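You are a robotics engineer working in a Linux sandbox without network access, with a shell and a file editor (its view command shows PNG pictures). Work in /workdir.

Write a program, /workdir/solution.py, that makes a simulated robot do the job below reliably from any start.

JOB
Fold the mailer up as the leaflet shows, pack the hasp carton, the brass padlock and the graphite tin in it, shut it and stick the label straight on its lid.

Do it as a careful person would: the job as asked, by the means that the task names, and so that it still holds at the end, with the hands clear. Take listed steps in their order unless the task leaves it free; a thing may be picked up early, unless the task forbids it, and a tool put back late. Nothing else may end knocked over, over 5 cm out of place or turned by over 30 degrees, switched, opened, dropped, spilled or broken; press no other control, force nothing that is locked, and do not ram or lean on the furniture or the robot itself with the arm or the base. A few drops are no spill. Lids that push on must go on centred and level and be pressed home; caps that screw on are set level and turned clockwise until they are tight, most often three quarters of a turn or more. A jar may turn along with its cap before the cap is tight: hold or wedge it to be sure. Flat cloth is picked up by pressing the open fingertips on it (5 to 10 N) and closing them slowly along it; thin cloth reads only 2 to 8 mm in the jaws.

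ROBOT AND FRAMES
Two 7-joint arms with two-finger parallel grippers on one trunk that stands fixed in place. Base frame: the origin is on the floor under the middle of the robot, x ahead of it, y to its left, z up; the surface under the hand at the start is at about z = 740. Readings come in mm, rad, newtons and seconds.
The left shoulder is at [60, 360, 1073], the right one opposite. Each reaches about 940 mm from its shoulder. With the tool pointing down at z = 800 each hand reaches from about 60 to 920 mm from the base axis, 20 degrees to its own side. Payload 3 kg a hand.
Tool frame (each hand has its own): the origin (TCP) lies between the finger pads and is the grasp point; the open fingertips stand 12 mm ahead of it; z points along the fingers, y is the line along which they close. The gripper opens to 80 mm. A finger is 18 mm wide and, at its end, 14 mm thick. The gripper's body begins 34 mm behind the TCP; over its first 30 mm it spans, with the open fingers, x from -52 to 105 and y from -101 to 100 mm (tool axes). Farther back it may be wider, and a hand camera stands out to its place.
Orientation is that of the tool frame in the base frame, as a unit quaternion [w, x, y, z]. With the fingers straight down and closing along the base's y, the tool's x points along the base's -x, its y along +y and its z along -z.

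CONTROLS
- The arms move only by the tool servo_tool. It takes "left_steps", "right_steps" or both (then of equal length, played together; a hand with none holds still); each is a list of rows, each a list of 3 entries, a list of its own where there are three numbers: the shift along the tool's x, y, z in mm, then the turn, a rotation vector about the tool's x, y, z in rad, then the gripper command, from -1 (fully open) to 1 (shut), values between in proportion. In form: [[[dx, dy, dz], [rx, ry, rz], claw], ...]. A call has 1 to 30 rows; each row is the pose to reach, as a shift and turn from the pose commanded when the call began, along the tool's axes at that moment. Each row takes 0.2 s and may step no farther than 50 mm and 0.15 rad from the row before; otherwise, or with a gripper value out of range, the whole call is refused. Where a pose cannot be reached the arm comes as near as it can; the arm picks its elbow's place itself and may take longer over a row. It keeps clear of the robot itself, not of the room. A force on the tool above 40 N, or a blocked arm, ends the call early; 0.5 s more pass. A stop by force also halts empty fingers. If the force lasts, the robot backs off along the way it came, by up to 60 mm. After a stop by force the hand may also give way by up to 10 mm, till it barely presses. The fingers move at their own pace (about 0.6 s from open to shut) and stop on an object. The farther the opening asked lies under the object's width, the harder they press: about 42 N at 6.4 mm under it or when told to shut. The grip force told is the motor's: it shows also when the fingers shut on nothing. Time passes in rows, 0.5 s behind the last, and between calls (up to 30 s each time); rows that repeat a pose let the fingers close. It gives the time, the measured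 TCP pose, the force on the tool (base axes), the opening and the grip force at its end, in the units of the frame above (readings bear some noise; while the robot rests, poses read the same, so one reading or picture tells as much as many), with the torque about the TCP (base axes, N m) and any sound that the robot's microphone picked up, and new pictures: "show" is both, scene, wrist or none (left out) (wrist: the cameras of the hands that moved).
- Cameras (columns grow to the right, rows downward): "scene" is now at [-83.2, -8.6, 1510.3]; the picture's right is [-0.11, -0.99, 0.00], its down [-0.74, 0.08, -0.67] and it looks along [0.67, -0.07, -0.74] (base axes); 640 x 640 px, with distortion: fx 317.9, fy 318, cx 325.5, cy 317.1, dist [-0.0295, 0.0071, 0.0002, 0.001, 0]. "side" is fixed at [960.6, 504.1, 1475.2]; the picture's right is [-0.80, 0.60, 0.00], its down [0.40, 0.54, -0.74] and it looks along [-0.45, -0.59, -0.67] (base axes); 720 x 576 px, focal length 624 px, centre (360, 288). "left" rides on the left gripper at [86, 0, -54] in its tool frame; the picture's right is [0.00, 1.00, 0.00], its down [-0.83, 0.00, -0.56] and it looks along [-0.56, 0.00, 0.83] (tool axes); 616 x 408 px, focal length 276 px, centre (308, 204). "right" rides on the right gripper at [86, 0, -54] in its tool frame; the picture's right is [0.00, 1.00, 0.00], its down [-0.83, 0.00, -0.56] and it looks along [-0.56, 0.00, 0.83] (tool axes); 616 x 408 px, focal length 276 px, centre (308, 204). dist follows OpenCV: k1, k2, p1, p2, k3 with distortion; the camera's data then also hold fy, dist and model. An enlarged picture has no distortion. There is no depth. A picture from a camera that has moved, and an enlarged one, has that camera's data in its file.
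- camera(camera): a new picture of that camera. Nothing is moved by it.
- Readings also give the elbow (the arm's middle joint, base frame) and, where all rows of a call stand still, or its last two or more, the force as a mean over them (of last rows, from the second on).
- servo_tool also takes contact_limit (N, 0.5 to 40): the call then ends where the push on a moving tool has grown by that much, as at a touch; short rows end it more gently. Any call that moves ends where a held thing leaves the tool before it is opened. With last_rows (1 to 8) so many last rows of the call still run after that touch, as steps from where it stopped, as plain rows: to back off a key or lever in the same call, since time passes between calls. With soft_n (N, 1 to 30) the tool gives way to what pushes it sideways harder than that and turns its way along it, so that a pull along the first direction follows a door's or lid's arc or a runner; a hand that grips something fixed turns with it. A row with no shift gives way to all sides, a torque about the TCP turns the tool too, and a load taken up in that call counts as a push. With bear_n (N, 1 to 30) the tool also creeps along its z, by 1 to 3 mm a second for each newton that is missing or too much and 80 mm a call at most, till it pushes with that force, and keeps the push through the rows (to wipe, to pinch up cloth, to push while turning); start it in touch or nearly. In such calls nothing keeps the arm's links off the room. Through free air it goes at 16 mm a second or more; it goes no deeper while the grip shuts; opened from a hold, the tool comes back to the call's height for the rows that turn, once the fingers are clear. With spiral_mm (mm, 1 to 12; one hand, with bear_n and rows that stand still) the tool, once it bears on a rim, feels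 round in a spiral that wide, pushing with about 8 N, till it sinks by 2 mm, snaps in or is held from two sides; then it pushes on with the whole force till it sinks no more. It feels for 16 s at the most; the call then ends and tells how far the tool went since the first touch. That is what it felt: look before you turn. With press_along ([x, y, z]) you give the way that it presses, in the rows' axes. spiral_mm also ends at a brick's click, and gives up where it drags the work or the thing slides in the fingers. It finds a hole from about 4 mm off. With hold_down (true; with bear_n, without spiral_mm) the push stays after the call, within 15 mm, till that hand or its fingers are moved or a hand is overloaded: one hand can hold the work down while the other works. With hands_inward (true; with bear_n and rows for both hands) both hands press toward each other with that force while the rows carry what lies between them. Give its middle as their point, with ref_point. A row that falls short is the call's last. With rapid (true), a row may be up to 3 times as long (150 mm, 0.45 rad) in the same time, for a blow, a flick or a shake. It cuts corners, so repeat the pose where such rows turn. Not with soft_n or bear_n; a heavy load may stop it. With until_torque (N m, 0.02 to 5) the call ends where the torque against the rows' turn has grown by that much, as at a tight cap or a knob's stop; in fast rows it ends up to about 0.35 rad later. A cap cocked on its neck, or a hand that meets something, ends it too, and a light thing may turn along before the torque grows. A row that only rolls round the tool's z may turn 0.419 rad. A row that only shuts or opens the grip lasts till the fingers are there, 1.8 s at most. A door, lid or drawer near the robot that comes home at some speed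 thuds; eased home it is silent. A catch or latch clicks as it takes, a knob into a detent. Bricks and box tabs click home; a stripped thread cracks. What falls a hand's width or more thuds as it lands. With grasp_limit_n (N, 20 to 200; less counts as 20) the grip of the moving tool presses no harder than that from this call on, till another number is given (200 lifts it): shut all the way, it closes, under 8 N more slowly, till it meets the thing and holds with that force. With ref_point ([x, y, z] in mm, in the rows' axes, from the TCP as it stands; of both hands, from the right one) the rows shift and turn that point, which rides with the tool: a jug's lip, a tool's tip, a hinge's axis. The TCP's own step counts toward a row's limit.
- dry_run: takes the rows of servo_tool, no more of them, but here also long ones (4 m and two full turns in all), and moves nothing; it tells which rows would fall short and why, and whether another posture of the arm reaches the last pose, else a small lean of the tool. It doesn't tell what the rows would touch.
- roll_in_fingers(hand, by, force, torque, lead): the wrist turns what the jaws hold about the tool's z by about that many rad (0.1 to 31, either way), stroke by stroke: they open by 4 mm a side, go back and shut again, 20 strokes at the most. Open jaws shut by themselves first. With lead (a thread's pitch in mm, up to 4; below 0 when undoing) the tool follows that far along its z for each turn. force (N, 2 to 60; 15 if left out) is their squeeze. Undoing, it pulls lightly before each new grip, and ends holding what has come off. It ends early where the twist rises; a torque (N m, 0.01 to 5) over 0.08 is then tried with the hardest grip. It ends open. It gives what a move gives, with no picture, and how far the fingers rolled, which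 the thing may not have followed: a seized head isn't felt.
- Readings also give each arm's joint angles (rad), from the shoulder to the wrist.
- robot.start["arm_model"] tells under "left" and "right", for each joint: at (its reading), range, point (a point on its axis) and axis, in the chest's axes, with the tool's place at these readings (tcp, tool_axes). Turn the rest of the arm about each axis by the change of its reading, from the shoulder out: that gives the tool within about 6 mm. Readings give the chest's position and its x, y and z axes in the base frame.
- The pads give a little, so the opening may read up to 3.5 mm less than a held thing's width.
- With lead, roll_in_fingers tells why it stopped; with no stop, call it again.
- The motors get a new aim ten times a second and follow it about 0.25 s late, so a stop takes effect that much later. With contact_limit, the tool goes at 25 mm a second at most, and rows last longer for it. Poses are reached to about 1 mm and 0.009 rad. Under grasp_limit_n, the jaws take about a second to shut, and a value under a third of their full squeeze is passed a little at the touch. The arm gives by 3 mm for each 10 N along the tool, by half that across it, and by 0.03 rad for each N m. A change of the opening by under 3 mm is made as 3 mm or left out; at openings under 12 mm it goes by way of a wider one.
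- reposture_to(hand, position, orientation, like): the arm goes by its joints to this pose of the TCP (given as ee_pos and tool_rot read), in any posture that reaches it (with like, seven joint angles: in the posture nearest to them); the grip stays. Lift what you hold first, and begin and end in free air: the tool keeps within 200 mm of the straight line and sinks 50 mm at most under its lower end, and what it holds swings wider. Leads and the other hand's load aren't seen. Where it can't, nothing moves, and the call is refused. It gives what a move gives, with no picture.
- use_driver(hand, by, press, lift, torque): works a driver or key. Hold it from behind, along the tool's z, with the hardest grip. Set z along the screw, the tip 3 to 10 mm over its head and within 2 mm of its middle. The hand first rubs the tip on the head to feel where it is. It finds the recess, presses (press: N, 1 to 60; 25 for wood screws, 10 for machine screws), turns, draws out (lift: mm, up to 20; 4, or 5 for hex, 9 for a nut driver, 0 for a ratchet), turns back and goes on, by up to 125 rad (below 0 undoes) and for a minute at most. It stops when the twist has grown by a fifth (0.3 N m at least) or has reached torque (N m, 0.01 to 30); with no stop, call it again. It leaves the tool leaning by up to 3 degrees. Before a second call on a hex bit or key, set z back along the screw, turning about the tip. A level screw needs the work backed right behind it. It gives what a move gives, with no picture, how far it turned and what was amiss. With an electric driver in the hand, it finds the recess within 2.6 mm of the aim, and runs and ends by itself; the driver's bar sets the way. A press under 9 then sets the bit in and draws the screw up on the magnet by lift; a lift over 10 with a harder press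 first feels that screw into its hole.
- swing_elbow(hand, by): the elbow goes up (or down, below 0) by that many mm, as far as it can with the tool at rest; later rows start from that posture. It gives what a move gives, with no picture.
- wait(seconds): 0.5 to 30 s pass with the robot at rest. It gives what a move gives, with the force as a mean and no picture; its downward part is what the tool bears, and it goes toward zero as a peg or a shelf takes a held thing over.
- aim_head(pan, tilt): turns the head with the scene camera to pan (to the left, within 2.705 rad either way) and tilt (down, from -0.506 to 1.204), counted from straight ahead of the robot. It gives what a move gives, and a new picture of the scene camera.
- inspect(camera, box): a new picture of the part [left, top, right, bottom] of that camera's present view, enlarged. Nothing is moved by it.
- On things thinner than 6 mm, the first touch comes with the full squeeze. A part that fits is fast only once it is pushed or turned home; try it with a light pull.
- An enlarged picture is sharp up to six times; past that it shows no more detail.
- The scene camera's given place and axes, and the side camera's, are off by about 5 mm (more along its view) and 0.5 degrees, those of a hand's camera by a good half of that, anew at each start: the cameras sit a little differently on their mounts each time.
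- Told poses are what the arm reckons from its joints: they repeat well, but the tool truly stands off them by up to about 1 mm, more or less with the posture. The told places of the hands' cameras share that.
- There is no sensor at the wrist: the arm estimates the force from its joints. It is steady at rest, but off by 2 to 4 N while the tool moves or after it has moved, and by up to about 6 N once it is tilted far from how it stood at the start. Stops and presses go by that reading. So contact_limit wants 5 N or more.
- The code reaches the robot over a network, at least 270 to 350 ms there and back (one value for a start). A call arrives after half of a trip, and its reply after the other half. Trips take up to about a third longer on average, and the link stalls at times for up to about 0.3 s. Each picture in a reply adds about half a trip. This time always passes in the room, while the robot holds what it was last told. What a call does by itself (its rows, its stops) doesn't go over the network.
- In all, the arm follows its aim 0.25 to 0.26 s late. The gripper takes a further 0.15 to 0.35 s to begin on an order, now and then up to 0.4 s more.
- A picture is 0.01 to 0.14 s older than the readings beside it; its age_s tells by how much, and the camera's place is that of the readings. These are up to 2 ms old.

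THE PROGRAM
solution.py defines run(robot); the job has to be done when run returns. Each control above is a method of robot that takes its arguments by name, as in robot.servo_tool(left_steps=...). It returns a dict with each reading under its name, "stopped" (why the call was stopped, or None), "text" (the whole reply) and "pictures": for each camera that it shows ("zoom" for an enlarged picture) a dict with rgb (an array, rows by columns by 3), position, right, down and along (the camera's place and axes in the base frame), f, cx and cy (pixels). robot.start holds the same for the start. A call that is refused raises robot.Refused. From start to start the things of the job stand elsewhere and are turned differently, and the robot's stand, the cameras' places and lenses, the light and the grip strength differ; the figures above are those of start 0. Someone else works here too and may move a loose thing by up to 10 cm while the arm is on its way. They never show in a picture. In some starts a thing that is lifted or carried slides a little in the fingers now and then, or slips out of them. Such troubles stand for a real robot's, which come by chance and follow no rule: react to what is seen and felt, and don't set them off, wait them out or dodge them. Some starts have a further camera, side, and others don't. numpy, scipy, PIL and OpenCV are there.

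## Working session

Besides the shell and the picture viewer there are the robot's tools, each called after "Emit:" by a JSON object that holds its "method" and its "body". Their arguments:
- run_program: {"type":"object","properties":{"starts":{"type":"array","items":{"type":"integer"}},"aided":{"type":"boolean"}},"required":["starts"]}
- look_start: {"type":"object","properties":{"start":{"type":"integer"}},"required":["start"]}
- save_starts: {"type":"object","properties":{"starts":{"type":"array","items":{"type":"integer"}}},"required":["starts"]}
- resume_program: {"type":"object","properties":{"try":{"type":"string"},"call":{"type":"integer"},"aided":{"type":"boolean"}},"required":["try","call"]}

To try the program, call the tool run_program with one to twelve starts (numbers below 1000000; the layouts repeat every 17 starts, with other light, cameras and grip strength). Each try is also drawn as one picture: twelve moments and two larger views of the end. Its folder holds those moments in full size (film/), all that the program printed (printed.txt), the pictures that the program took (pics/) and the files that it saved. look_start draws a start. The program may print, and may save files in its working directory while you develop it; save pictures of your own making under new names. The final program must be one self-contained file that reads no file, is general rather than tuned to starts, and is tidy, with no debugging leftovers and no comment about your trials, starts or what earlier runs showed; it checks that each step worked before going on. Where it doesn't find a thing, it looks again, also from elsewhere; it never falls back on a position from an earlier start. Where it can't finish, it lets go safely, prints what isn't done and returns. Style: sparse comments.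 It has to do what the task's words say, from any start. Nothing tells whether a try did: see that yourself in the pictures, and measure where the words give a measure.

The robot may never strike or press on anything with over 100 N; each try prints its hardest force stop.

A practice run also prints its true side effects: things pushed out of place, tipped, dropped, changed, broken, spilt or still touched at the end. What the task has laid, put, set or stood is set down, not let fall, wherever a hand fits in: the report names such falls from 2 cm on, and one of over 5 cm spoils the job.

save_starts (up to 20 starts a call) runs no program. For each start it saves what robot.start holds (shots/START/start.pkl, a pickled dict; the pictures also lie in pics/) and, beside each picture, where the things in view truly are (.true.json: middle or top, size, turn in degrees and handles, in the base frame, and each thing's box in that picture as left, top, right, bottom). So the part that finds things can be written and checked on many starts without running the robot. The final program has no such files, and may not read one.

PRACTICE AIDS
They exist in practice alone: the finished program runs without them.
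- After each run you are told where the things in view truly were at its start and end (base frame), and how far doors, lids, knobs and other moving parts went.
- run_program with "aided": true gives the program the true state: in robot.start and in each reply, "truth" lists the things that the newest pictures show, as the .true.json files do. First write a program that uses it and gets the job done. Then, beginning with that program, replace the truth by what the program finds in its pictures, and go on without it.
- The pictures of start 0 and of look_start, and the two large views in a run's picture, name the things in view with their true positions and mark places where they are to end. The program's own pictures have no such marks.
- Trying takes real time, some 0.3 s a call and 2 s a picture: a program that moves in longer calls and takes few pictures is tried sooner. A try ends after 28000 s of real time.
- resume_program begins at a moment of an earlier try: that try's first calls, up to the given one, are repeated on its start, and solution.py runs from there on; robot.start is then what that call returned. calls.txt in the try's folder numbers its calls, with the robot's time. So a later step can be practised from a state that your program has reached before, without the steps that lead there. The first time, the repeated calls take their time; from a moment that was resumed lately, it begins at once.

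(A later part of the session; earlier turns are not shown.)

```bash
cd /workdir; sed -n 1,520p solution.py
```

```text
"""Folds a mailer box, packs three things into it, shuts it and sticks a label on its lid.

Lengths are in mm and angles in degrees. The mailer's frame stands on the table under the middle
of its bottom, with u towards the lid's hinge and v to the left. A side is +1 (left) or -1 (right).
"""
import re
from collections import namedtuple
from contextlib import suppress
from itertools import cycle

import cv2
import numpy as np
from scipy.spatial import cKDTree
from scipy.spatial.transform import Rotation

TABLE = 740.0
LEFT_SHOULDER = (60, 360)
LABEL_HEIGHT, LID_HEIGHT, BOARD_HEIGHT = 76, 61, 9
LEFT, RIGHT = 1, -1
SIDES = (LEFT, RIGHT)
NAME = {LEFT: 'left', RIGHT: 'right'}
X, Y, Z = np.eye(3)
norm = np.linalg.norm


class Trouble(Exception):
    """A step did not work."""


class OutOfReach(Trouble):
    """A hand fell short of a pose."""


# ---------------------------------------------------------------- geometry

def sind(a):
    return np.sin(np.radians(a))


def cosd(a):
    return np.cos(np.radians(a))


def unit(v):
    return v / norm(v, axis=-1, keepdims=True)


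def turn(v):
    """The rotation by a rotation vector in degrees."""
    return Rotation.from_rotvec(np.radians(v)).as_matrix()


def rotvec(R):
    return Rotation.from_matrix(R).as_rotvec()


def tool(camera, lean=0, towards=0):
    """Fingers down, the camera on the side of one azimuth, the hand leaning towards another."""
    return turn(lean * (cosd(towards) * Y - sind(towards) * X)) @ turn(camera * Z) @ np.diag([1.0, -1, -1])


def between(keys, parts):
    """The keys after the first, each way between two of them cut into parts."""
    keys = np.array(keys, float)
    return [a + (b - a) * (i + 1) / parts for a, b in zip(keys, keys[1:]) for i in range(parts)]


class Pose(namedtuple('Pose', 'p R gap')):
    def shifted(self, by):
        return self._replace(p=self.p + by)

    def opened(self, gap):
        return self._replace(gap=gap)


class Frame:
    def __init__(self, origin, axes):
        self.origin, self.axes = np.array(origin, float), axes

    @classmethod
    def flat(cls, place, yaw, height=0):
        return cls([place[0], place[1], TABLE + height], turn(yaw * Z))

    @property
    def yaw(self):
        return np.degrees(np.arctan2(self.axes[1, 0], self.axes[0, 0]))

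    def point(self, q):
        return self.origin + np.asarray(q, float) @ self.axes.T

    def local(self, p):
        return (np.asarray(p, float) - self.origin) @ self.axes

    def pose(self, q, R, gap, tip=(0, 0, 12)):
        """The pose that puts the tool's point tip at q."""
        R = self.axes @ R
        return Pose(self.point(q) - R @ np.asarray(tip, float), R, gap)

    def moved(self, by, yaw=0):
        return Frame(self.point(by), self.axes @ turn(yaw * Z))

    def towards(self, other, part):
        by = np.degrees(rotvec(other.axes @ self.axes.T))
        return Frame(self.origin + part * (other.origin - self.origin), turn(part * by) @ self.axes)

    def rolled(self, angle):
        """Tipped about a line on the table; a positive angle lifts the left side."""
        pivot, R = -140 * np.sign(angle) * Y, turn(angle * X)
        return Frame(self.point(pivot - R @ pivot), self.axes @ R)

    def distance(self, other, points=((-56, -93, 30), (-56, 93, 30), (56, -93, 30), (56, 93, 30))):
        return norm(self.point(points) - other.point(points), axis=1).max()

    def angle(self, other):
        return np.degrees(norm(rotvec(self.axes.T @ other.axes)))

    def carried(self, start, end):
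        """Where this frame goes with a move that takes start to end."""
        return Frame(end.point(start.local(self.origin)), end.axes @ start.axes.T @ self.axes)


# ---------------------------------------------------------------- arms

class Chain:
    """The kinematics of one arm."""

    def __init__(self, model, chest):
        self.zero = np.array(model['at'])
        self.low, self.high = np.array(model['range']).T
        self.points = np.array(model['point']) + chest
        self.axes = unit(np.array(model['axis']))
        self.tcp, self.tool = np.array(model['tcp']) + chest, np.array(model['tool_axes']).T

    def forward(self, q):
        R, t, points, axes = np.eye(3), np.zeros(3), [], []
        turns = Rotation.from_rotvec(self.axes * (q - self.zero)[:, None]).as_matrix()
        for p, a, Q in zip(self.points, self.axes, turns):
            points.append(R @ p + t)
            axes.append(R @ a)
            t, R = t + R @ (p - Q @ p), R @ Q
        return R @ self.tcp + t, R @ self.tool, np.array(points), np.array(axes)

    def solve(self, pose, q, rounds=40):
        """Joint angles for a pose, and how far they keep from their ends."""
        for i in range(rounds):
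            p, R, points, axes = self.forward(q)
            error = np.r_[(pose.p - p) / 300, rotvec(pose.R @ R.T)]
            if i > 10 and error @ error < 1e-5:
                break
            J = np.c_[np.cross(axes, p - points) / 300, axes].T
            inverse = J.T @ np.linalg.inv(J @ J.T + 2e-3 * np.eye(6))
            pull = -0.3 * ((2 * q - self.low - self.high) / (self.high - self.low)) ** 5
            pull[2] -= 0.05 * q[2]
            step = inverse @ error + (pull - inverse @ J @ pull) * (i < rounds - 10)
            q = np.clip(q + step * min(1, 0.35 / np.abs(step).max()), self.low, self.high)
        return q, np.minimum(q - self.low, self.high - q).min() - 5 * norm(error)

    def posture(self, way):
        """The posture for a way's first pose from which the whole way is best in reach."""
        best = (-np.inf, None)
        for twist in (0, -1.5, 1.5):
            for roll in (-2.8, -1.0, 1.0):
                first, least = self.solve(way[0], np.array([0, 0.3, 0, 2.0, twist, 0.9, roll]), 60)
                q, cost = first, 0.12 * abs(first[4])
                for pose in way[1:]:
                    if min(least, 0.5) - cost < best[0]:
                        break
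                    q, margin = self.solve(pose, q)
                    least = min(least, margin)
                best = max(best, (min(least, 0.5) - cost, first), key=lambda b: b[0])
        return best


class Arms:
    """Moves both hands through poses given in the base frame."""

    def __init__(self, robot):
        self.robot, self.readings, self.clicks = robot, robot.start, 0
        chest = np.array(robot.start['chest position'])
        self.chains = {s: Chain(robot.start['arm_model'][NAME[s]], chest) for s in SIDES}
        self.aim = {s: self.pose(s) for s in SIDES}

    def call(self, name, **arguments):
        try:
            reply = getattr(self.robot, name)(**arguments)
        except self.robot.Refused as reason:
            raise Trouble(f'{name} was refused: {reason}')
        if 'left_ee_pos' in reply:
            self.readings = reply
        self.clicks += sum(line.count('click') for line in reply['text'].split('\n') if line.startswith('heard'))
        return reply

    def wait(self, seconds):
        self.call('wait', seconds=seconds)

    def width(self, s):
        return self.readings[NAME[s] + '_gripper_width']

    def force(self, s):
        return np.array(self.readings[NAME[s] + '_ft_force'])

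    def pose(self, s):
        w, x, y, z = self.readings[NAME[s] + '_tool_rot']
        R = Rotation.from_quat([x, y, z, w]).as_matrix()
        return Pose(np.array(self.readings[NAME[s] + '_ee_pos']), R, min(80, self.width(s)))

    def rows(self, s, way, step, swivel):
        rows, last = [], self.aim[s]
        for pose in way:
            by = np.degrees(rotvec(last.R.T @ pose.R))
            n = int(max(1, np.ceil(norm(pose.p - last.p) / step - 1e-6), np.ceil(norm(by) / swivel)))
            rows += [Pose(last.p + (pose.p - last.p) * k, last.R @ turn(by * k), pose.gap)
                     for k in np.arange(1, n + 1) / n]
            last = pose
        return rows

    def move(self, ways, step=35, swivel=8, carrying=False, **options):
        """Plays the hands' ways together. False where a touch or the loss of a load ended them early."""
        plan = {s: self.rows(s, way, step, swivel) for s, way in ways.items()}
        count = max(map(len, plan.values()))
        plan = {s: rows + rows[-1:] * (count - len(rows)) for s, rows in plan.items()}
        done = 0
        while done < count:
            steps = {}
            for s, rows in plan.items():
                p, R, _ = self.aim[s]
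                steps[NAME[s] + '_steps'] = [[((row.p - p) @ R).tolist(), rotvec(R.T @ row.R).tolist(),
                                              float(1 - row.gap / 40)] for row in rows[done:done + 30]]
            reply = self.call('servo_tool', **steps, **options)
            stopped = reply['stopped']
            short = {s: why for s in plan for key, why in reply.items() if key.startswith(NAME[s] + ' hand out of')}
            last = re.search(r'row (\d+)', ' '.join([stopped or '', *short.values()]))
            done = min(count, done + (int(last[1]) if last else 30))
            for s, rows in plan.items():
                self.aim[s] = self.pose(s).opened(rows[done - 1].gap) if stopped or s in short else rows[done - 1]
            if stopped and ('as much as was asked' in stopped or carrying and 'held thing' in stopped):
                return False
            if stopped and 'held thing' not in stopped:
                raise Trouble(stopped)
            for s in short:
                if norm(self.aim[s].p - plan[s][done - 1].p) > 12:
                    raise OutOfReach(f'the {NAME[s]} hand fell short of a pose')
            if stopped or short and done < count:
                rest = {s: rows[done:] or rows[-1:] for s, rows in plan.items()}
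                return self.move(rest, min(49, step + 13), swivel, carrying, **options)
        return True

    def set_gap(self, s, gap, **options):
        self.move({s: [self.aim[s].opened(gap)] * 3}, **options)

    def swing(self, s, way):
        """Goes by the joints to a way's first pose, in a posture that suits the rest of it."""
        x, y, z, w = Rotation.from_matrix(way[0].R).as_quat()
        reply = self.call('reposture_to', hand=NAME[s], position=way[0].p.tolist(), orientation=[w, x, y, z],
                          like=self.chains[s].posture(way)[1].tolist())
        self.aim[s] = self.pose(s).opened(self.aim[s].gap)
        if reply['stopped']:
            raise Trouble(reply['stopped'])


# ---------------------------------------------------------------- the mailer's shape

def mirrored(half):
    return half + [(a, -b) for a, b in half[::-1]]


EAR = [(0, 3.3), (48, 3.8), (52, 8), (52, 41.3), (27.5, 55), (0, 56.3)]
WING = [(0, 2.3), (7.5, 3.6), (16, 7.2), (24.5, 14), (32.7, 24), (41, 35), (49, 48), (49, 85), (0, 101.5)]
FLAP = mirrored([(0, 77.5), (32, 77.5), (42, 73.5), (49, 64.5), (51, 54)])
FOLDS = ['front', 'back', 'lid', 'flap'] + [(name, s) for s in SIDES for name in (
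    'front ear', 'back ear', 'wing', 'outer', 'top', 'inner')]


def panels(shape):
    """For the fold angles in shape: each panel's corners on both faces, and its axes."""
    found = []

    def add(angle, hinge, out, along, inner, outline):
        out, inner = out * cosd(angle) + inner * sind(angle), inner * cosd(angle) - out * sind(angle)
        middle = hinge + np.array(outline) @ [out, along]
        found.append((np.r_[middle + 1.5 * inner, middle - 1.5 * inner], np.c_[out, along, inner]))
        return hinge, out, inner

    add(0, 1.5 * Z, X, Y, Z, mirrored([(-56.5, 93.3), (56.5, 93.3)]))
    front = add(shape['front'], 1.5 * Z - 56.5 * X, -X, Y, Z, mirrored([(0, 90), (58.3, 90)]))
    back = add(shape['back'], 1.5 * Z + 56.5 * X, X, Y, Z, mirrored([(0, 90), (57.9, 90)]))
    lid = add(shape['lid'], back[0] + 57.9 * back[1], back[1], Y, back[2], mirrored([(0, 82), (109.4, 82)]))
    add(shape['flap'], lid[0] + 109.4 * lid[1], lid[1], Y, lid[2], FLAP)
    for s in SIDES:
        for name, (hinge, out, inner), half, outline in (
                ('front ear', front, 90, EAR), ('back ear', back, 90, EAR), ('wing', lid, 82, WING)):
            add(shape[name, s], hinge + half * s * Y, s * Y, out, inner, outline)
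        hinge, out, inner = 1.5 * Z + 93.3 * s * Y, s * Y, Z
        for name, length, near, far in (('outer', 57.9, 58, 58.2), ('top', 7, 54, 54), ('inner', 56.6, 54, 51)):
            hinge, out, inner = add(shape[name, s], hinge, out, X, inner, mirrored([(0, near), (length, far)]))
            hinge = hinge + length * out
    return found


# ---------------------------------------------------------------- poses of the hands on the mailer

def sided(s, camera, back, out):
    """The tool on side s, leaning back and outwards; the camera's azimuth as on the right side."""
    return tool(-s * camera, np.hypot(back, out), np.degrees(np.arctan2(s * out, back)))


def behind_side(F, s, u, z):
    """Shut fingers at the edge of a flat side wall. The right hand leans away from the label feeder."""
    return F.pose([u, 163 * s, z], tool(90 * s, 35 * (s == RIGHT), 90), 0, (-8.7 * (s == RIGHT), 0, 12))


def on_bottom(F, z):
    return F.pose([25, -10, z], tool(180, 40, 0), 80, (-7, 0, 11))


def under_front(F, u, z, v=32):
    return F.pose([u, v, z], tool(0, 33, 180), 80, (8.7, 46.6, 12))


def against_front(F, angle):
    return under_front(F, -56.5 - 48 * cosd(angle) - 1.5 * sind(angle), 1.5 + 48 * sind(angle) - 1.5 * cosd(angle))


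def on_front(F, s, v, gap, wall=90, up=0, lean=0):
    M = turn((wall - 90) * Y)
    return F.pose([-56.5, v, 1.5 + up] + 47 * M @ Z, M @ tool(90 * s, lean, 90 * s), gap, (0, 0, 0))


def on_wing(F, back, lid, gap, out=0, du=0):
    M = turn(-lid * Y)
    hinge = np.array([56.5 + 57.9 * cosd(back) + du, 0, 1.5 + 57.9 * sind(back)])
    return F.pose(hinge + M @ [64, 112 + out, 0], M @ turn(-30 * Z) @ tool(180, 90, 90), gap, (0, 0, 0))


def ear_point(s, end, wall, angle, radius, height, off):
    up, inner = end * cosd(wall) * X + sind(wall) * Z, cosd(wall) * Z - end * sind(wall) * X
    out = s * Y
    return (np.array([56.5 * end, 90 * s, 1.5]) + height * up + radius * (out * cosd(angle) + inner * sind(angle))
            - off * (inner * cosd(angle) - out * sind(angle)))


def at_back_ear(F, s, angle, off=None, up=0, radius=42):
    k = angle / 150
    off = np.interp(angle, [0, 40, 150], [19, 12, 12.5]) if off is None else off
    return F.pose(ear_point(s, 1, 80 + 4 * k, angle, radius, 34 + up, off),
                  sided(s, 217 - 60 * k, -2 - 14 * k, 46 - 27 * k), 0, (0, -6.6 * s, 6))


def at_front_ear(F, s, angle, off=13, up=0):
    return F.pose(ear_point(s, -1, 90, angle, 40, 35 + up, off), sided(s, 140, 4, 8), 80, (0, -46.6 * s, 6))


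def under_side(F, s, angle, radius, lean, gap=20):
    return F.pose([0, s * (93.3 + radius * cosd(angle)), 1.5 + radius * sind(angle)],
                  sided(s, 180, 0, lean), gap, (0, -s * (gap / 2 + 13.3), 12))


def astride_side(F, s, v, z, gap, lean):
    """The outer finger's inner edge at v and z, the other finger inside the box."""
    return F.pose([0, s * v, z], sided(s, 180, 0, lean), gap, (0, s * gap / 2, 12))


def over_ears(F, z, gap, u=0, out=0, lean=84):
    return F.pose([u, 92 + out, z], tool(-90, lean, 90), gap, (-8.7, 0, 4.5))


def ray(angle):
    return sind(angle) * Z - cosd(angle) * X


def lid_point(lift, along, out=0):
    """A point of the lid, which stands lift degrees above shut."""
    return np.array([56.5, 0, 59.4]) + along * ray(lift) + out * ray(lift + 90)


def flap_point(lift, flap, along, out=0):
    return lid_point(lift, 109.4) + along * ray(lift - flap) + out * ray(lift - flap + 90)


def on_flap(F, s, lift, flap, gap, back=0):
    R = turn((lift - flap - 90) * Y) @ tool(90 * s, 20, 90 * s)
    return F.pose(flap_point(lift, flap, 40) + 42 * s * Y, R, gap, (0, 0, back))


def behind_wing(F, s, lift, angle, off=0):
    k = np.clip((angle - 80) / 20, 0, 1)
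    radius = np.interp(angle, [0, 90, 160], [36, 44, 40]) - 13.3 * k * np.clip((150 - angle) / 50, 0, 1)
    q = (lid_point(lift, 74, (1.5 + off) * cosd(angle) - radius * sind(angle))
         + s * Y * (82 + radius * cosd(angle) + (1.5 + off) * sind(angle)))
    R = turn((lift - 92) * Y) @ tool(-90 * s, 70, 90 * s)
    return F.pose(q, R, 60, (6, np.sign(R[0, 1]) * (30 + 13.3 * k), 12))


def over_corner(F, lift, flap, lean=None, off=0):
    """The front finger on the flap and, unless a lean is given, the back finger on the lid."""
    q = flap_point(lift, flap, 30, 1.5 + off)
    if lean is None:
        lean = lift + np.degrees(np.arcsin((q - lid_point(lift, 0, 1.5)) @ ray(lift + 90) / 40))
    R = turn(lean * Y) @ tool(90)
    k = np.clip((lift - flap - lean) / 15 + 0.5, 0, 1)
    return F.pose(q, R, 40, (0, -np.sign(R[0, 1]) * (20 + 13.3 * k), 12))


def on_lid(F, lift, lean):
    """The back finger on the lid."""
    R = turn(lean * Y) @ tool(90)
    return F.pose(lid_point(lift, 76, 1.5), R, 40, (0, np.sign(R[0, 1]) * 20, 12))


def overreach(F):
    """How far to the left the mailer has to go for the left hand to reach over its open lid with ease."""
    ahead, aside = F.point(142 * X)[:2] - LEFT_SHOULDER
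    return max(0, -aside - np.sqrt(735 ** 2 - ahead ** 2))


def behind_box(F, du=0, dz=0, dv=0):
    return F.pose([59 + du, dv, 46 + dz], tool(0, 38, 0), 50, (-6, 0, 11.7))


def at_label(L, y, z, gap):
    """The right hand at the near right corner of a label whose frame is L."""
    return L.pose([-17.5, y, z], tool(180, 55, -90), gap)


def above_label(L):
    return L.pose([0, 10, 280], tool(90, 15, -90), 0)


def on_label(L, x, z, y=26):
    return L.pose([x, y, z], tool(90, 35, 90), 0, (6, 0, 11.7))


# ---------------------------------------------------------------- pictures

class View:
    """A picture with its camera. Colours are told as warmth and greenness, counted from the table's."""

    def __init__(self, camera, picture, eyes):
        self.camera, self.mount = camera, eyes.mounts[camera]
        self.place = np.array(picture['position'])
        self.axes = unit(np.array([picture[k] for k in ('right', 'down', 'along')])).T
        self.f, self.centre = picture['f'], np.array([picture['cx'], picture['cy']]) - 0.5
        r, g, b = cv2.split(np.log(cv2.GaussianBlur(picture['rgb'].astype(np.float32), (0, 0), 1.2) + 6))
        self.colours = np.dstack([r - b, g - (r + b) / 2, (r + g + b) / 3])
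        if camera not in eyes.table:
            eyes.table[camera] = self.table_colour()
        self.colours -= eyes.table[camera]

    def table_colour(self):
        """The table is the greenest large thing at its height."""
        ground = self.plan(Frame.flat((650, -80), 0), 0, 350, 4)
        ground = ground[ground[..., 0] < 2]
        if len(ground) < 2000:
            raise Trouble('the table is not in view')
        green = np.median(ground[ground[:, 1] > np.quantile(ground[:, 1], 0.75)], 0)
        return np.median(ground[is_table(ground - green)], 0) * [1, 1, 0]

    def eye(self, mount=None):
        mount = self.mount if mount is None else mount
        return Frame(self.place + self.axes @ mount[:3], self.axes @ turn(mount[3:]))

    def sample(self, pixels):
        return cv2.remap(self.colours, pixels.astype(np.float32), None, cv2.INTER_LINEAR, borderValue=(9, 9, 0))

    def plan(self, frame, z, half, step):
        """The colours on the plane z of a frame; rows run along its x and columns along its y."""
        a = np.arange(-half, half + step / 2, step)
        q = self.eye().local(frame.point(np.stack(np.broadcast_arrays(a[:, None], a, z), -1)))
        return self.sample(q[..., :2] / np.maximum(q[..., 2:], 1) * self.f + self.centre)

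    def outline(self):
        """Where card meets table: rays, their normals towards the table, and the angle from ray to ray."""
        warm = self.colours[..., 0]
        lines = cv2.findContours(np.uint8(warm > 0.25), cv2.RETR_LIST, cv2.CHAIN_APPROX_NONE)[0]
        x, y = np.concatenate([line[::3, 0] for line in lines if len(line) > 40] + [np.zeros((1, 2), int)]).T
        smooth = cv2.GaussianBlur(warm, (0, 0), 1.5)
        out = -unit(np.c_[cv2.Sobel(smooth, -1, 1, 0)[y, x], cv2.Sobel(smooth, -1, 0, 1)[y, x]] + 1e-9)
        across = self.sample(np.c_[x, y][:, None] + out[:, None] * np.arange(-5, 5)[:, None])
        good = is_card(across[:, 0]) & is_table(across[:, -1])
        profile = across[good, :, 0]
        part = np.clip((profile - profile[:, -1:]) / (profile[:, :1] - profile[:, -1:]), 0, 1)
        pixels = np.c_[x, y][good] + out[good] * (part.sum(1)[:, None] - 5.5)
        rays = unit(np.c_[pixels - self.centre, np.full(len(pixels), self.f)])
        normals = unit(np.cross(np.cross(rays, np.c_[out[good], np.zeros(len(rays))]), rays))
        return rays, normals, 3 / self.f


def is_table(c):
    return (np.abs(c[..., 0]) < 0.22) & (np.abs(c[..., 1] - 0.02) < 0.08)


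def is_card(c):
    return (np.abs(c[..., 0] - 0.58) < 0.3) & (np.abs(c[..., 1] + 0.07) < 0.09)


def is_grey(c):
    return (np.abs(c[..., 0] - 0.05) < 0.25) & (np.abs(c[..., 1] + 0.14) < 0.07)


def blobs(mask, half, step, bridge):
    """The outlines of a plan's patches in mm, the largest first, without gaps and spurs under bridge."""
    disc = cv2.getStructuringElement(cv2.MORPH_ELLIPSE, (int(bridge / step) | 1,) * 2)
    mask = cv2.morphologyEx(cv2.morphologyEx(cv2.medianBlur(np.uint8(mask), 3), cv2.MORPH_CLOSE, disc),
                            cv2.MORPH_OPEN, disc)
    lines = cv2.findContours(mask, cv2.RETR_EXTERNAL, cv2.CHAIN_APPROX_NONE)[0]
    return sorted((np.float32(line[:, 0, ::-1] * step - half) for line in lines), key=cv2.contourArea, reverse=True)


def rectangle(points, frame):
    """The frame (x across the long sides) and the size of the least rectangle round points of a frame."""
    centre, (a, b), angle = cv2.minAreaRect(points)
    found = frame.moved([*centre, 0], angle + 90 * (a > b))
    return found.moved([0, 0, 0], 180 * (found.axes[:, 0] @ frame.axes[:, 0] < 0)), np.array(sorted((a, b)))


# ---------------------------------------------------------------- finding the mailer

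def corners_of(frame, shape):
    return [frame.point(corners) for corners, _ in panels(shape)]
```

```bash
cd /workdir; fs=""; for d in runs/094_start*; do f=$(ls $d/pics/*_zoom.png | sort -V | tail -1); fs="$fs $f"; done; ./mont 4 400 $fs; echo $fs
```

```text
runs/094_start324/pics/563_zoom.png runs/094_start325/pics/649_zoom.png runs/094_start326/pics/563_zoom.png runs/094_start327/pics/564_zoom.png runs/094_start328/pics/567_zoom.png runs/094_start329/pics/600_zoom.png runs/094_start330/pics/572_zoom.png runs/094_start331/pics/575_zoom.png runs/094_start332/pics/597_zoom.png runs/094_start333/pics/579_zoom.png runs/094_start335/pics/575_zoom.png runs/094_start337/pics/648_zoom.png
```

View /workdir/tmp/a.png

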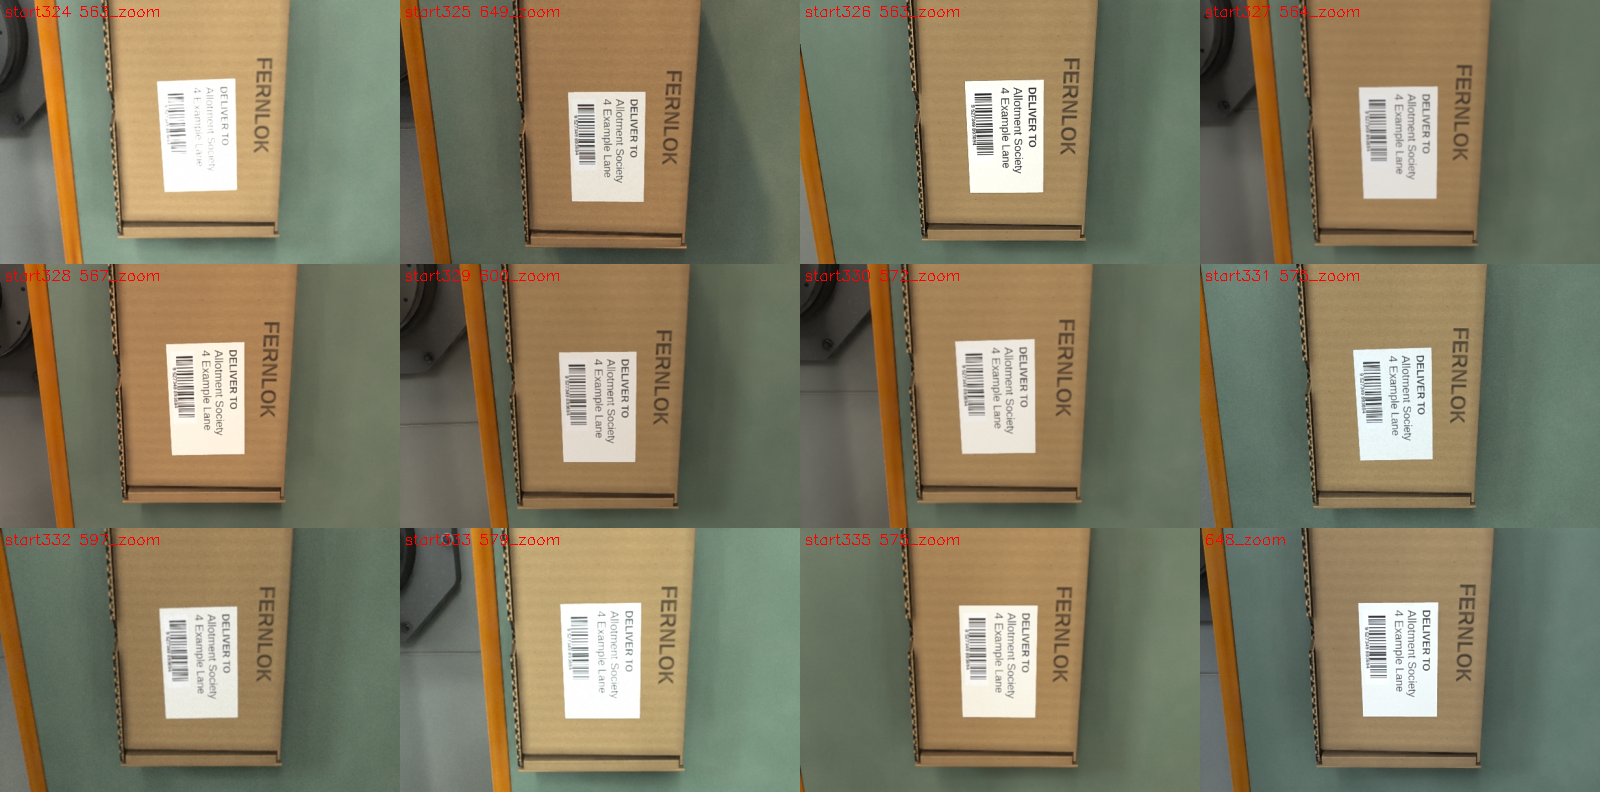

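```bash
cd /workdir; sed -n 520,1040p solution.py
```

```text
def silhouette(corners, eye):
    """Points along the mailer's outline: rays, outward normals, distances and their edges' two corners."""
    ends, owners, first = [], [], 0
    for i, panel in enumerate(corners):
        rays = unit(eye.local(panel))
        middle = unit(rays.sum(0))
        a = unit(np.cross(middle, Y + 0.01 * X))
        flat = rays @ np.c_[a, np.cross(middle, a)] / np.maximum(rays @ middle, 0.02)[:, None]
        hull = cv2.convexHull(np.float32(flat), clockwise=True, returnPoints=False)[:, 0] + first
        ends += zip(hull, np.roll(hull, -1))
        owners += [i] * len(hull)
        first += len(panel)
    ends, owners, points = np.array(ends), np.array(owners), eye.local(np.concatenate(corners))
    a, b = points[ends[:, 0]], points[ends[:, 1]]
    normals = unit(np.cross(a, b))
    counts = np.ceil(norm(b - a, axis=1) / 4).astype(int)
    edge = np.repeat(np.arange(len(ends)), counts)
    along = (np.arange(len(edge)) - np.repeat(np.cumsum(counts) - counts, counts) + 0.5) / counts[edge]
    spots = a[edge] + (b - a)[edge] * along[:, None]
    outside = np.maximum.reduceat((spots + normals[edge]) @ normals.T, np.flatnonzero(np.diff(owners, prepend=-1)), 1)
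    free = (outside > 0).all(1)
    return unit(spots[free]), normals[edge[free]], norm(spots[free], axis=1), ends[edge[free]]


Fit = namedtuple('Fit', 'frame shape mounts length share')
ON_TABLE = (15, 15, 0, 0, 0, 5)
IN_HAND = (8, 8, 8, 5, 4, 4)


def fit_mailer(views, frame, shape, play, loose, mount_play=(0,) * 6):
    """Fits the mailer's outline to the views.

    play, loose and mount_play tell how far the pose, the folds and the cameras may be off. Also gives the
    length of outline that matched, and its share of all that lies near.
    """
    cameras = sorted({view.camera for view in views})
    spread = np.r_[play, [loose.get(k, 0) for k in FOLDS], np.tile(mount_play, len(cameras))].astype(float)
    free = np.flatnonzero(spread)
    outlines = [view.outline() for view in views]

    def model(x):
        full = np.zeros(len(spread))
        full[free] = x * spread[free]
        moved = Frame(frame.point(full[:3]), frame.axes @ turn(full[3:6]))
        folded = {k: shape[k] + by for k, by in zip(FOLDS, full[6:])}
        changes = dict(zip(cameras, full[6 + len(FOLDS):].reshape(-1, 6)))
        mounts = {view.camera: view.mount + changes[view.camera] for view in views}
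        return moved, folded, mounts

    def misses(x, matches):
        moved, folded, mounts = model(x)
        points, found = np.concatenate(corners_of(moved, folded)), []
        for view, (rays, ends, depth) in zip(views, matches):
            q = view.eye(mounts[view.camera]).local(points)
            found.append((unit(np.cross(q[ends[:, 0]], q[ends[:, 1]])) * rays).sum(1) * depth)
        return np.concatenate(found)

    x = np.zeros(len(free))
    for scale in (12, 9, 7, 5, 4, 3, 2, 1.5, 1.2, 1, 1):
        moved, folded, mounts = model(x)
        corners, matches, gaps, lengths = corners_of(moved, folded), [], [], []
        for view, (rays, normals, pitch) in zip(views, outlines):
            spots, outward, depth, ends = silhouette(corners, view.eye(mounts[view.camera]))
            k = (6 + 2 * scale) / np.median(depth)
            gap, i = cKDTree(np.c_[spots, k * outward]).query(np.c_[rays, k * normals])
            near = gap * depth[i] < 40
            matches.append((rays[near], ends[i[near]], depth[i[near]]))
            gaps.append((gap * depth[i])[near])
            lengths.append(pitch * depth[i[near]])
        miss, gaps, lengths = misses(x, matches), np.concatenate(gaps), np.concatenate(lengths)
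        weights = lengths / 6 / (scale ** 2 + miss ** 2) / (1 + (gaps / (4 + 2 * scale)) ** 4)
        J = np.array([misses(x + 0.01 * d, matches) - miss for d in np.eye(len(x))]).T / 0.01
        x -= np.linalg.solve(J.T @ (weights[:, None] * J) + np.eye(len(x)), J.T @ (weights * miss) + x)
    length = lengths[(np.abs(miss) < 2) & (gaps < 8)].sum()
    return Fit(*model(x), length, length / (lengths[gaps < 20].sum() + 1))


def search_mailer(view, shape, near, reach, yaws):
    """The pose on the table, within reach of a place, at which the mailer's outline covers the most card."""
    step, size, eye, best = 3, 390, view.eye().origin, (-np.inf, None)
    plan = view.plan(Frame.flat(near, 0), 0, reach + size, step)
    evidence = np.float32(is_card(plan)) - is_table(plan)
    for yaw in yaws:
        cover = np.zeros((2 * size // step + 1,) * 2, np.uint8)
        for panel in corners_of(Frame.flat(near, yaw), shape):
            cast = eye + (panel - eye) * ((eye[2] - TABLE) / (eye[2] - panel[:, 2:]))
            cv2.fillConvexPoly(cover, cv2.convexHull(np.int32((cast[:, 1::-1] - near[1::-1] + size) / step + 0.5)), 1)
        template = 2 * np.float32(cover) - cv2.dilate(cover, np.ones((11, 11), np.uint8))
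        _, score, _, (column, row) = cv2.minMaxLoc(cv2.matchTemplate(evidence, template, cv2.TM_CCORR))
        best = max(best, (score, Frame.flat(near[:2] + step * np.array([row, column]) - reach, yaw)),
                   key=lambda b: b[0])
    return best[1]


# ---------------------------------------------------------------- finding the other things

def find_edge(view, y):
    """The x of the table's front edge, whose wooden rim is 15 mm wide."""
    plan = view.plan(Frame.flat((400, y), 0), 0, 300, 1)
    seam = ((plan[:-12, :, 0] > 0.8) & is_table(plan[12:])).sum(1)
    if seam.max() < 100:
        return None
    return 106 + np.flatnonzero(seam > 0.6 * seam.max()).mean() - 15


def match_label(view, near, z, is_ground, play, least_y=-48):
    """The frame close to near in which the label's rim, from least_y on, stands out best from its ground."""
    x, y = np.abs(np.arange(-32, 32.5, 0.5))[:, None], np.arange(-48, 48.5, 0.5)
    within = [(x < 25 + by) & (np.abs(y) < 38 + by) & (y > least_y) for by in (-4, 0, 4)]
    template = np.float32(within[2] - 2.0 * within[1] + within[0])
    scores, frames = [], []
    for yaw in np.arange(-play, play + 0.1, 0.5):
        frame = near.moved([0, 0, 0], yaw)
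        ground = np.float32(is_ground(view.plan(frame, z, 75, 0.5)))
        _, score, _, (column, row) = cv2.minMaxLoc(cv2.matchTemplate(ground, template, cv2.TM_CCORR))
        scores.append(score / (template > 0).sum())
        frames.append(frame.moved([row / 2 - 43, column / 2 - 27, 0]))
    best = np.flatnonzero(np.array(scores) >= max(0.55, max(scores) - 0.04))
    return frames[best[len(best) // 2]] if len(best) else None


def find_label(view, near, half):
    """The frame of the label on its feeder, with x towards the feeder's body."""
    step = 0.5 + 0.5 * (half > 200)
    plan = view.plan(near, LABEL_HEIGHT, half, step)
    table = plan[is_table(plan), 2]
    if len(table) < 100:
        return None
    level = np.median(table)
    for line in blobs(is_grey(plan) & (plan[..., 2] > level + 0.25), half, step, 9)[:12]:
        frame, (width, length) = rectangle(line, near)
        behind = view.plan(frame.moved(70 * X), LABEL_HEIGHT, 30, 3)
        dark = (behind[..., 2] < level) & (behind[..., 1] < -0.07) & (behind[..., 0] < 0.2)
        if abs(width - 50) < 9 and 67 < length < 106 and dark.mean() > 0.5:
            found = match_label(view, frame, LABEL_HEIGHT, lambda c: c[..., 2] < level + 0.25, 4)
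            if found:
                return found
    return None


def find_laid_label(view, near):
    """The frame of the label on the lid. Its right end, which may still be held off the lid, does not count."""
    return match_label(view, near, LID_HEIGHT + 1, is_card, 24, -12)


def shine(c):
    """How much of a patch is bare steel."""
    return ((np.abs(c[..., 0] - 0.15) < 0.25) & (c[..., 1] < -0.06)).sum()


def colours_of_goods(plan, step):
    warm, green = plan[..., 0], plan[..., 1]
    blue, yellow = (warm < -0.2) & (green < 0), (np.abs(warm - 1.2) < 0.75) & (green > 0.05)
    by_blue = cv2.distanceTransform(cv2.medianBlur(np.uint8(~blue), 5), cv2.DIST_L2, 3) < 17 / step
    return {'carton': blue, 'stripe': yellow & by_blue, 'padlock': yellow & ~by_blue,
            'tin': (warm < 0.3) & (green > 0.15)}


def carton_offset(view, frame):
    """How far the held carton lies ahead of a frame under it, by its near foot and its far top edge."""
    ends = []
    for z, pick in ((0, np.min), (16, np.max)):
        blue = colours_of_goods(view.plan(frame, z, 90, 1), 1)['carton'] & (np.abs(np.arange(-90, 91)) < 20)
        ends += [pick(line[:, 0]) for line in blobs(blue, 90, 1, 5)[:1]]
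    return np.mean(ends) + 2 if len(ends) == 2 and 73 < ends[1] - ends[0] < 95 else 0


def find_good(view, name, near, half):
    """The frame under the middle of one of the goods, at near's height; its y is the way to grip it."""
    step = 0.5 + (half > 120)
    masks = colours_of_goods(view.plan(near, 9, half, step), step)
    wanted = {'carton': (42, 90), 'padlock': (40, 44), 'tin': (45, 49)}[name]
    for line in blobs(masks[name] | masks['stripe'] & (name == 'carton'), half, step, 8)[:6]:
        frame, size = rectangle(line, near)
        if np.abs(size - wanted).max() > 13:
            continue
        if name == 'padlock':
            turns = [frame.moved([0, 0, 0], a) for a in (0, 90, 180, 270)]
            return max(turns, key=lambda f: shine(view.plan(f.moved(32 * X), 8, 13, 1)))
        return frame.moved([0, 0, 0], 90) if name == 'carton' else Frame(frame.origin, near.axes)
    return None


class Spot(Frame):
    """The frame under a thing to be gripped, and by how much the fingers must stop short of its ground."""

    def __init__(self, frame, short=0):
        super().__init__(frame.origin, frame.axes)
        self.short = short


def find_grip(view, name, width, near, half):
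    """Where and how to grip one of the goods, on the board or on the table."""
    found = find_good(view, name, Frame.flat(near.origin, near.yaw, BOARD_HEIGHT), half)
    if not found:
        return None
    around = view.plan(found, 0, 30, 2)
    if is_table(around).sum() <= is_card(around).sum():
        return Spot(found)
    found = find_good(view, name, Frame.flat(near.origin, near.yaw), half) or found
    x, y = np.abs(np.arange(-50, 51, 2))[:, None], np.abs(np.arange(-50, 51, 2))

    def room(frame, across):
        return is_table(view.plan(frame, 0, 50, 2))[(x < across) & (np.abs(y - width / 2 - 17) < 10)].mean()

    turns = [Frame.flat(found.origin, found.yaw + by) for by in (range(-80, 91, 10) if name == 'tin' else [0])]
    best = max(turns, key=lambda frame: room(frame, 30) - 0.0002 * frame.angle(near))
    return Spot(best, 0 if room(best, 13) > 0.96 else BOARD_HEIGHT)


class Room:
    """How much free table there is round the flat mailer."""
    STEP, HALF = 3, 600

    def __init__(self, view, box, edge):
        self.frame, self.edge = Frame.flat(box.origin, 0), edge
        free = np.uint8(is_table(view.plan(self.frame, 0, self.HALF, self.STEP)))
        free[:int((edge + 25 - box.origin[0] + self.HALF) / self.STEP)] = 1
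        self.outline = np.concatenate([between(np.r_[c[:len(c) // 2], c[:1]], 6)
                                       for c, _ in panels(dict.fromkeys(FOLDS, 0))])
        blank = np.zeros_like(free)
        for panel in corners_of(box, dict.fromkeys(FOLDS, 0)):
            cv2.fillConvexPoly(blank, cv2.convexHull(self.cells(panel)[:, ::-1].copy()), 1)
        free = cv2.medianBlur(free | cv2.dilate(blank, np.ones((5, 5), np.uint8)), 5)
        self.distance = cv2.distanceTransform(free, cv2.DIST_L2, 5) * self.STEP

    def cells(self, points):
        return np.int32(np.clip(self.frame.local(points)[:, :2] + self.HALF, 0, 2 * self.HALF) / self.STEP)

    def clearance(self, points):
        return self.distance[tuple(self.cells(points).T)].min()

    def place(self, box, xs, y, reach):
        """A place square to the table with room round it and on the way there, near x = 490 and that y."""
        def worth(goal):
            on_way = min(self.clearance(box.towards(goal, k).point(self.outline)) for k in (0.25, 0.5, 0.75))
            return (min(self.clearance(goal.point(self.outline)), 40) + min(on_way, 12) * 3
                    - 0.15 * norm(goal.origin[:2] - (490, y)) - max(0, overreach(goal) - 80))

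        return max((Frame.flat((x, box.origin[1] + by), 0) for x in xs for by in range(-reach, reach + 1, 10)),
                   key=worth)


class Eyes:
    """Takes enlarged pictures, and keeps what is known about the cameras."""

    def __init__(self, arms):
        self.arms, self.table = arms, {}
        self.mounts = {camera: np.zeros(6) for camera in ('scene', 'left', 'right')}
        self.latest = dict(arms.robot.start['pictures'])
        self.seats = {}
        for s in SIDES:
            hand, picture = arms.pose(s), self.latest[NAME[s]]
            axes = np.array([picture[k] for k in ('right', 'down', 'along')]).T
            self.seats[NAME[s]] = s, hand.R.T @ (picture['position'] - hand.p), hand.R.T @ axes

    def aim_head(self, point):
        x, y, z = point - self.latest['scene']['position']
        reply = self.arms.call('aim_head', pan=np.arctan2(y, x), tilt=min(1.2, np.arctan2(-z, np.hypot(x, y))))
        self.latest['scene'] = reply['pictures']['scene']

    def see(self, camera, points):
        """A view enlarged about some points, or None if they lie outside the camera's picture."""
        picture = self.latest[camera]
        eye = Frame(picture['position'], np.array([picture[k] for k in ('right', 'down', 'along')]).T)
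        if camera in self.seats:
            s, place, axes = self.seats[camera]
            hand = self.arms.pose(s)
            eye = Frame(hand.p + hand.R @ place, hand.R @ axes)
        q, size = eye.local(points), np.array(picture['rgb'].shape[1::-1])
        pixels = q[:, :2] / np.maximum(q[:, 2:], 1) * picture['f'] + [picture['cx'], picture['cy']]
        low, high = np.clip(pixels.min(0) - 12, 0, size), np.clip(pixels.max(0) + 12, 0, size)
        if (high - low).min() < 30:
            return None
        half = size * np.clip(((high - low) / size).max(), 0.2, 1) / 2
        middle = np.clip((low + high) / 2, half, size - half)
        box = np.r_[middle - half, middle + half].round().astype(int).tolist()
        return View(camera, self.arms.call('inspect', camera=camera, box=box)['pictures']['zoom'], self)

    def around(self, camera, frame, z, half):
        return self.see(camera, frame.point([(x, y, z) for x in (-half, half) for y in (-half, half)]))


# ---------------------------------------------------------------- the job

# Folding the back wall by the lid: roll, back wall, lid's slope, slack along u, front wall.
BACK_FOLD = np.array([(36, 0, 0, 0, 80), (34, 10, 16, -1, 80), (30, 22, 30, -2, 80), (24, 42, 48, -3, 80),
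                      (15, 62, 60, -3, 78), (6, 80, 70, -4, 74), (1, 98, 78, -5, 70), (0, 115, 86, -5, 65),
                      (0, 128, 92, -5, 61), (0, 138, 96, -5, 58), (0, 145, 98, -5, 57)], float)
# Creasing a side wall: roll, its angle, radius of the finger, lean of the hand.
SIDE_FOLD = [(26, -9, 116, 60), (24, 10, 112, 58), (21, 30, 108, 54), (18, 50, 102, 48), (14, 65, 100, 42),
             (8, 80, 100, 38), (0, 94, 100, 35)]
SIDE_RISE = [(38, 135, 12), (42, 110, 13), (54, 102, 18), (66, 100, 25), (80, 100, 32), (92, 100, 35)]
# Squeezing its tabs in: the outer finger's v and z, the opening, lean of the hand.
SQUEEZE = [(95.5, 27, 32, 0), (97, 26, 24, -10), (98, 26, 18, -12), (98, 27, 14, -10), (94.3, 25, 8, 0)]
SETBACK = 84  # from the table's edge to the mailer's middle while the front wall is folded
LABEL_PLACE = -20 * Y  # on the lid, as the leaflet shows it
Good = namedtuple('Good', 'title width force u v z roll')
GOODS = {'carton': Good('hasp carton', 36, 20, 0, -47, 18.5, -14),
         'padlock': Good('brass padlock', 40, 40, 6, 45, 18.5, 14),
         'tin': Good('graphite tin', 44, 40, 6, -3, 25, 0)}
Hold = namedtuple('Hold', 'side v lean wall roll frame')


class Job:
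    def __init__(self, robot):
        self.arms = Arms(robot)
        self.eyes = Eyes(self.arms)
        self.gazes = cycle(((500, -80), (520, 140), (520, -300)))
        self.shape = dict.fromkeys(FOLDS, 0.0)
        self.outcomes = [{}]
        self.box = self.place = self.holder = self.edge = self.room = None
        self.lifted, self.doubted = set(), []

    # ------------------------------------------------------------ looking

    def views(self, frame):
        points = np.concatenate([c for folds in self.outcomes for c in corners_of(frame, {**self.shape, **folds})])
        views = [view for view in (self.eyes.see(camera, points) for camera in self.eyes.mounts) if view]
        if not views:
            raise Trouble('the mailer is out of sight')
        return views

    def expect(self, names, *angles):
        """Notes how the folds about to be worked may stand afterwards, the wanted way first."""
        self.outcomes = [dict(zip(names, np.atleast_1d(a))) for a in angles]

    def fit(self, frame, play=ON_TABLE, slack=2, bent={}):
        views = self.views(frame)
        fits = [fit_mailer(views, frame, {**self.shape, **folds, **bent}, play,
                           {k: 12 if k in folds else slack for k in FOLDS}) for folds in self.outcomes]
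        return max(fits, key=lambda fit: fit.length + 30 * (fit is fits[0]))

    def seen(self):
        """Tries to find the mailer on the table anew, and how the folds stand that were last worked."""
        fit = self.fit(self.box)
        if not sound(fit):
            wide = self.eyes.around('scene', self.box, 0, 330)
            found = search_mailer(wide, fit.shape, self.box.origin, 150, self.box.yaw + np.arange(-48, 49, 4))
            fit = max(fit, self.fit(found), key=lambda fit: fit.length)
        if sound(fit):
            self.box, self.shape, self.outcomes = fit.frame, fit.shape, [{}]
        return sound(fit)

    def look(self):
        if not self.seen():
            self.clear_hands()
            if not self.seen():
                raise Trouble('the mailer is not to be seen as expected')
        return self.box

    def look_in_hand(self, before=None):
        """Where the tipped mailer hangs in the holding hand."""
        s, v, _, _, roll, _ = self.holder
        self.check_pinch(s, 'front wall')
        wanted, low = before or self.box.rolled(roll), ('outer', -np.sign(roll))
        fit = self.fit(wanted, IN_HAND, 5, {low: max(self.shape[low], abs(roll) * 0.5)})
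        if (not sound(fit) or fit.frame.distance(wanted, [(-56, v, 48)]) > 8
                or fit.frame.angle(wanted) > (5 if before else 9)):
            raise Trouble('the mailer slipped in the fingers')
        self.shape.update({k: fit.shape[k] for k in self.outcomes[0]})
        self.outcomes = [{}]
        return fit.frame

    def survey(self):
        """Finds the flat mailer and the table's edge, and measures the cameras' places on it."""
        self.box = Frame.flat(next(self.gazes), 0)
        self.eyes.aim_head(self.box.origin)
        self.clear_hands()
        area = self.box.point([(x, y, 0) for x in (-240, 360) for y in (-540, 540)])
        scene = self.eyes.see('scene', area)
        found = search_mailer(scene, self.shape, self.box.origin, 270, range(-60, 61, 4))
        self.box = fit_mailer([scene], found, self.shape, ON_TABLE, {}).frame
        self.clear_hands()
        views, points = self.views(self.box), np.concatenate(corners_of(self.box, self.shape))
        for camera, v, z in ((130, 170, 210), (180, 130, 260)):
            self.arms.move({s: [Frame.flat(self.box.origin, 0).pose([10, v * s, z], tool(camera * s), 80)]
                            for s in SIDES})
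            views += [self.eyes.see(NAME[s], points) for s in SIDES]
        self.clear_hands()
        views = [view for view in views + [self.eyes.see('scene', points)] if view]
        fit = fit_mailer(views, self.box, self.shape, ON_TABLE, {}, (3, 3, 4, 0.4, 0.4, 0.4))
        if fit.share < 0.85 or fit.length < 4000:
            raise Trouble('the flat mailer was not seen well')
        self.box = fit.frame
        self.eyes.mounts.update(fit.mounts)
        scene = self.eyes.see('scene', area)
        self.edge = find_edge(scene, self.box.origin[1])
        if self.edge is None:
            raise Trouble("the table's edge was not seen")
        self.room = Room(scene, self.box, self.edge)

    def search(self, s, title, find, places):
        """Looks round for a thing with the head and with a hand. What a close look once missed comes last."""
        doubted = None
        for u, v in places:
            near = Frame.flat(self.place.point([u, v, 0]), 0)
            for camera in ('scene', NAME[s]):
                if camera != 'scene':
                    self.arms.move({s: [near.pose([-30, 0, 310], tool(140 * s), 60)]})
                found = find(camera, near, 230)
                if camera != 'scene':
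                    self.park(s)
                if found and all(found.distance(other, [(0, 0, 0)]) > 25 for other in self.doubted):
                    return found
                doubted = found or doubted
        if not doubted:
            raise Trouble(f'the {title} was not found')
        return doubted

    def look_closely(self, s, title, find, guess, above):
        for _ in range(3):
            self.arms.move({s: [above(guess)]})
            found = find(NAME[s], guess, 115)
            if not found:
                self.doubted.append(guess)
                raise Trouble(f'the {title} is no longer where it was seen')
            if norm(found.origin - guess.origin) < 15:
                return found
            guess = found
        raise Trouble(f'the {title} does not stay in its place')

    # ------------------------------------------------------------ coming and going

    def parking(self, s, R, gap):
        x, y, _ = self.box.origin
        return Pose(np.array([np.clip(x, 440, 520), y + 320 * s, TABLE + 450]) + 150 * R[:, 2], R, gap)

    def ready(self, s, way):
        """Turns a hand, high beside the mailer, to suit a way."""
        now = self.arms.aim[s]
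        parked = self.parking(s, now.R, way[0].gap)
        try:
            if norm(parked.p - now.p) > 15:
                self.arms.move({s: [parked]}, step=45)
            if len(way) == 1 and norm(rotvec(now.R.T @ way[0].R)) < 0.1:
                return
        except OutOfReach:
            if self.arms.aim[s].p[2] < TABLE + 200:
                raise
        self.arms.swing(s, [self.parking(s, way[0].R, way[0].gap)] + way)

    def park(self, s):
        self.ready(s, [self.parking(s, tool(90 * s), self.arms.aim[s].gap)])

    def withdraw(self, s):
        """Lets go, backs out along the fingers and parks."""
        pose = self.arms.aim[s]
        if pose.p[2] < TABLE + 280:
            if pose.gap < 20 and self.arms.width(s) > 1:
                self.arms.set_gap(s, max(45, self.arms.width(s) + 10))
            back = self.arms.aim[s].shifted(-65 * pose.R[:, 2])
            with suppress(OutOfReach):
                self.arms.move({s: [back, back.shifted(40 * Z)]}, step=25)
        self.park(s)

    def clear_hands(self):
        for s in SIDES:
            if not self.holder or s != self.holder.side:
                self.withdraw(s)
        self.let_go()

    def approach(self, ways):
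        """Brings hands to the first poses of their ways, and looks again from there."""
        for s, way in ways.items():
            self.ready(s, way(self.box))
        for _ in range(3):
            before = self.box
            self.arms.move({s: way(before)[:1] for s, way in ways.items()})
            if self.look().distance(before) < 8:
                return self.box
        raise Trouble('the mailer does not stay in its place')

    def check_pinch(self, s, part, low=1.5, high=5):
        if not low < self.arms.width(s) < high:
            raise Trouble(f'the {NAME[s]} hand does not hold the {part}')

    # ------------------------------------------------------------ holding the mailer by its front wall

    def holding(self, roll, wall=None):
        s, v, lean, usual, _, frame = self.holder
        return on_front(frame.rolled(roll), s, v, 0, wall or usual, lean=lean)

    def hold(self, s, v=72, lean=0, wall=90, aside=0):
        """Pinches the front wall and slides the mailer to the working place, or so far to the left of it."""
        if self.holder and self.holder[:2] == (s, s * v) and self.arms.width(s) > 1.5:
            return
        self.let_go()
        rest, place = self.shape['front'], self.place.moved(aside * Y)

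        def grip(F, gap, up=0, part=0):
            return on_front(F, s, s * v, gap, rest + part * (wall - rest), up, lean)

        F = self.approach({s: lambda F: [grip(F, 50, 55), grip(F, 50), grip(place.rolled(-26 * s), 0, 0, 1)]})
        if not self.arms.move({s: [grip(F, 50, 30), grip(F, 50)]}, step=10, contact_limit=12):
            raise Trouble(f'the {NAME[s]} hand met something at the front wall')
        self.arms.set_gap(s, 0, grasp_limit_n=200)
        self.check_pinch(s, 'front wall')
        self.holder = Hold(s, s * v, lean, wall, 0, place)
        self.arms.move({s: [grip(F.towards(place, k), 0, 0, k) for k in np.arange(1, 5) / 4]}, step=12)
        self.box, self.shape['front'] = place, wall
        if self.look().distance(place) > 9 or not self.holder:
            raise Trouble('the mailer is not held squarely')

    def tip(self, roll):
        """Rolls the held mailer so that one side comes off the table."""
        s, start = self.holder.side, self.holder.roll
        self.holder = self.holder._replace(roll=roll)
        if roll != start:
            self.arms.move({s: [self.holding(r) for r in np.linspace(start, roll, 7)[1:]]})
        return self.look_in_hand()

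    def let_go(self):
        """Lays the held mailer flat, lets its front wall spring back and parks the hand."""
        if not self.holder:
            return
        s, v, _, _, roll, _ = self.holder
        way = [self.holding(roll * part ** 2) for part in np.linspace(1, 0, 13)[1:]] * bool(roll)
        if not self.locked(RIGHT):
```

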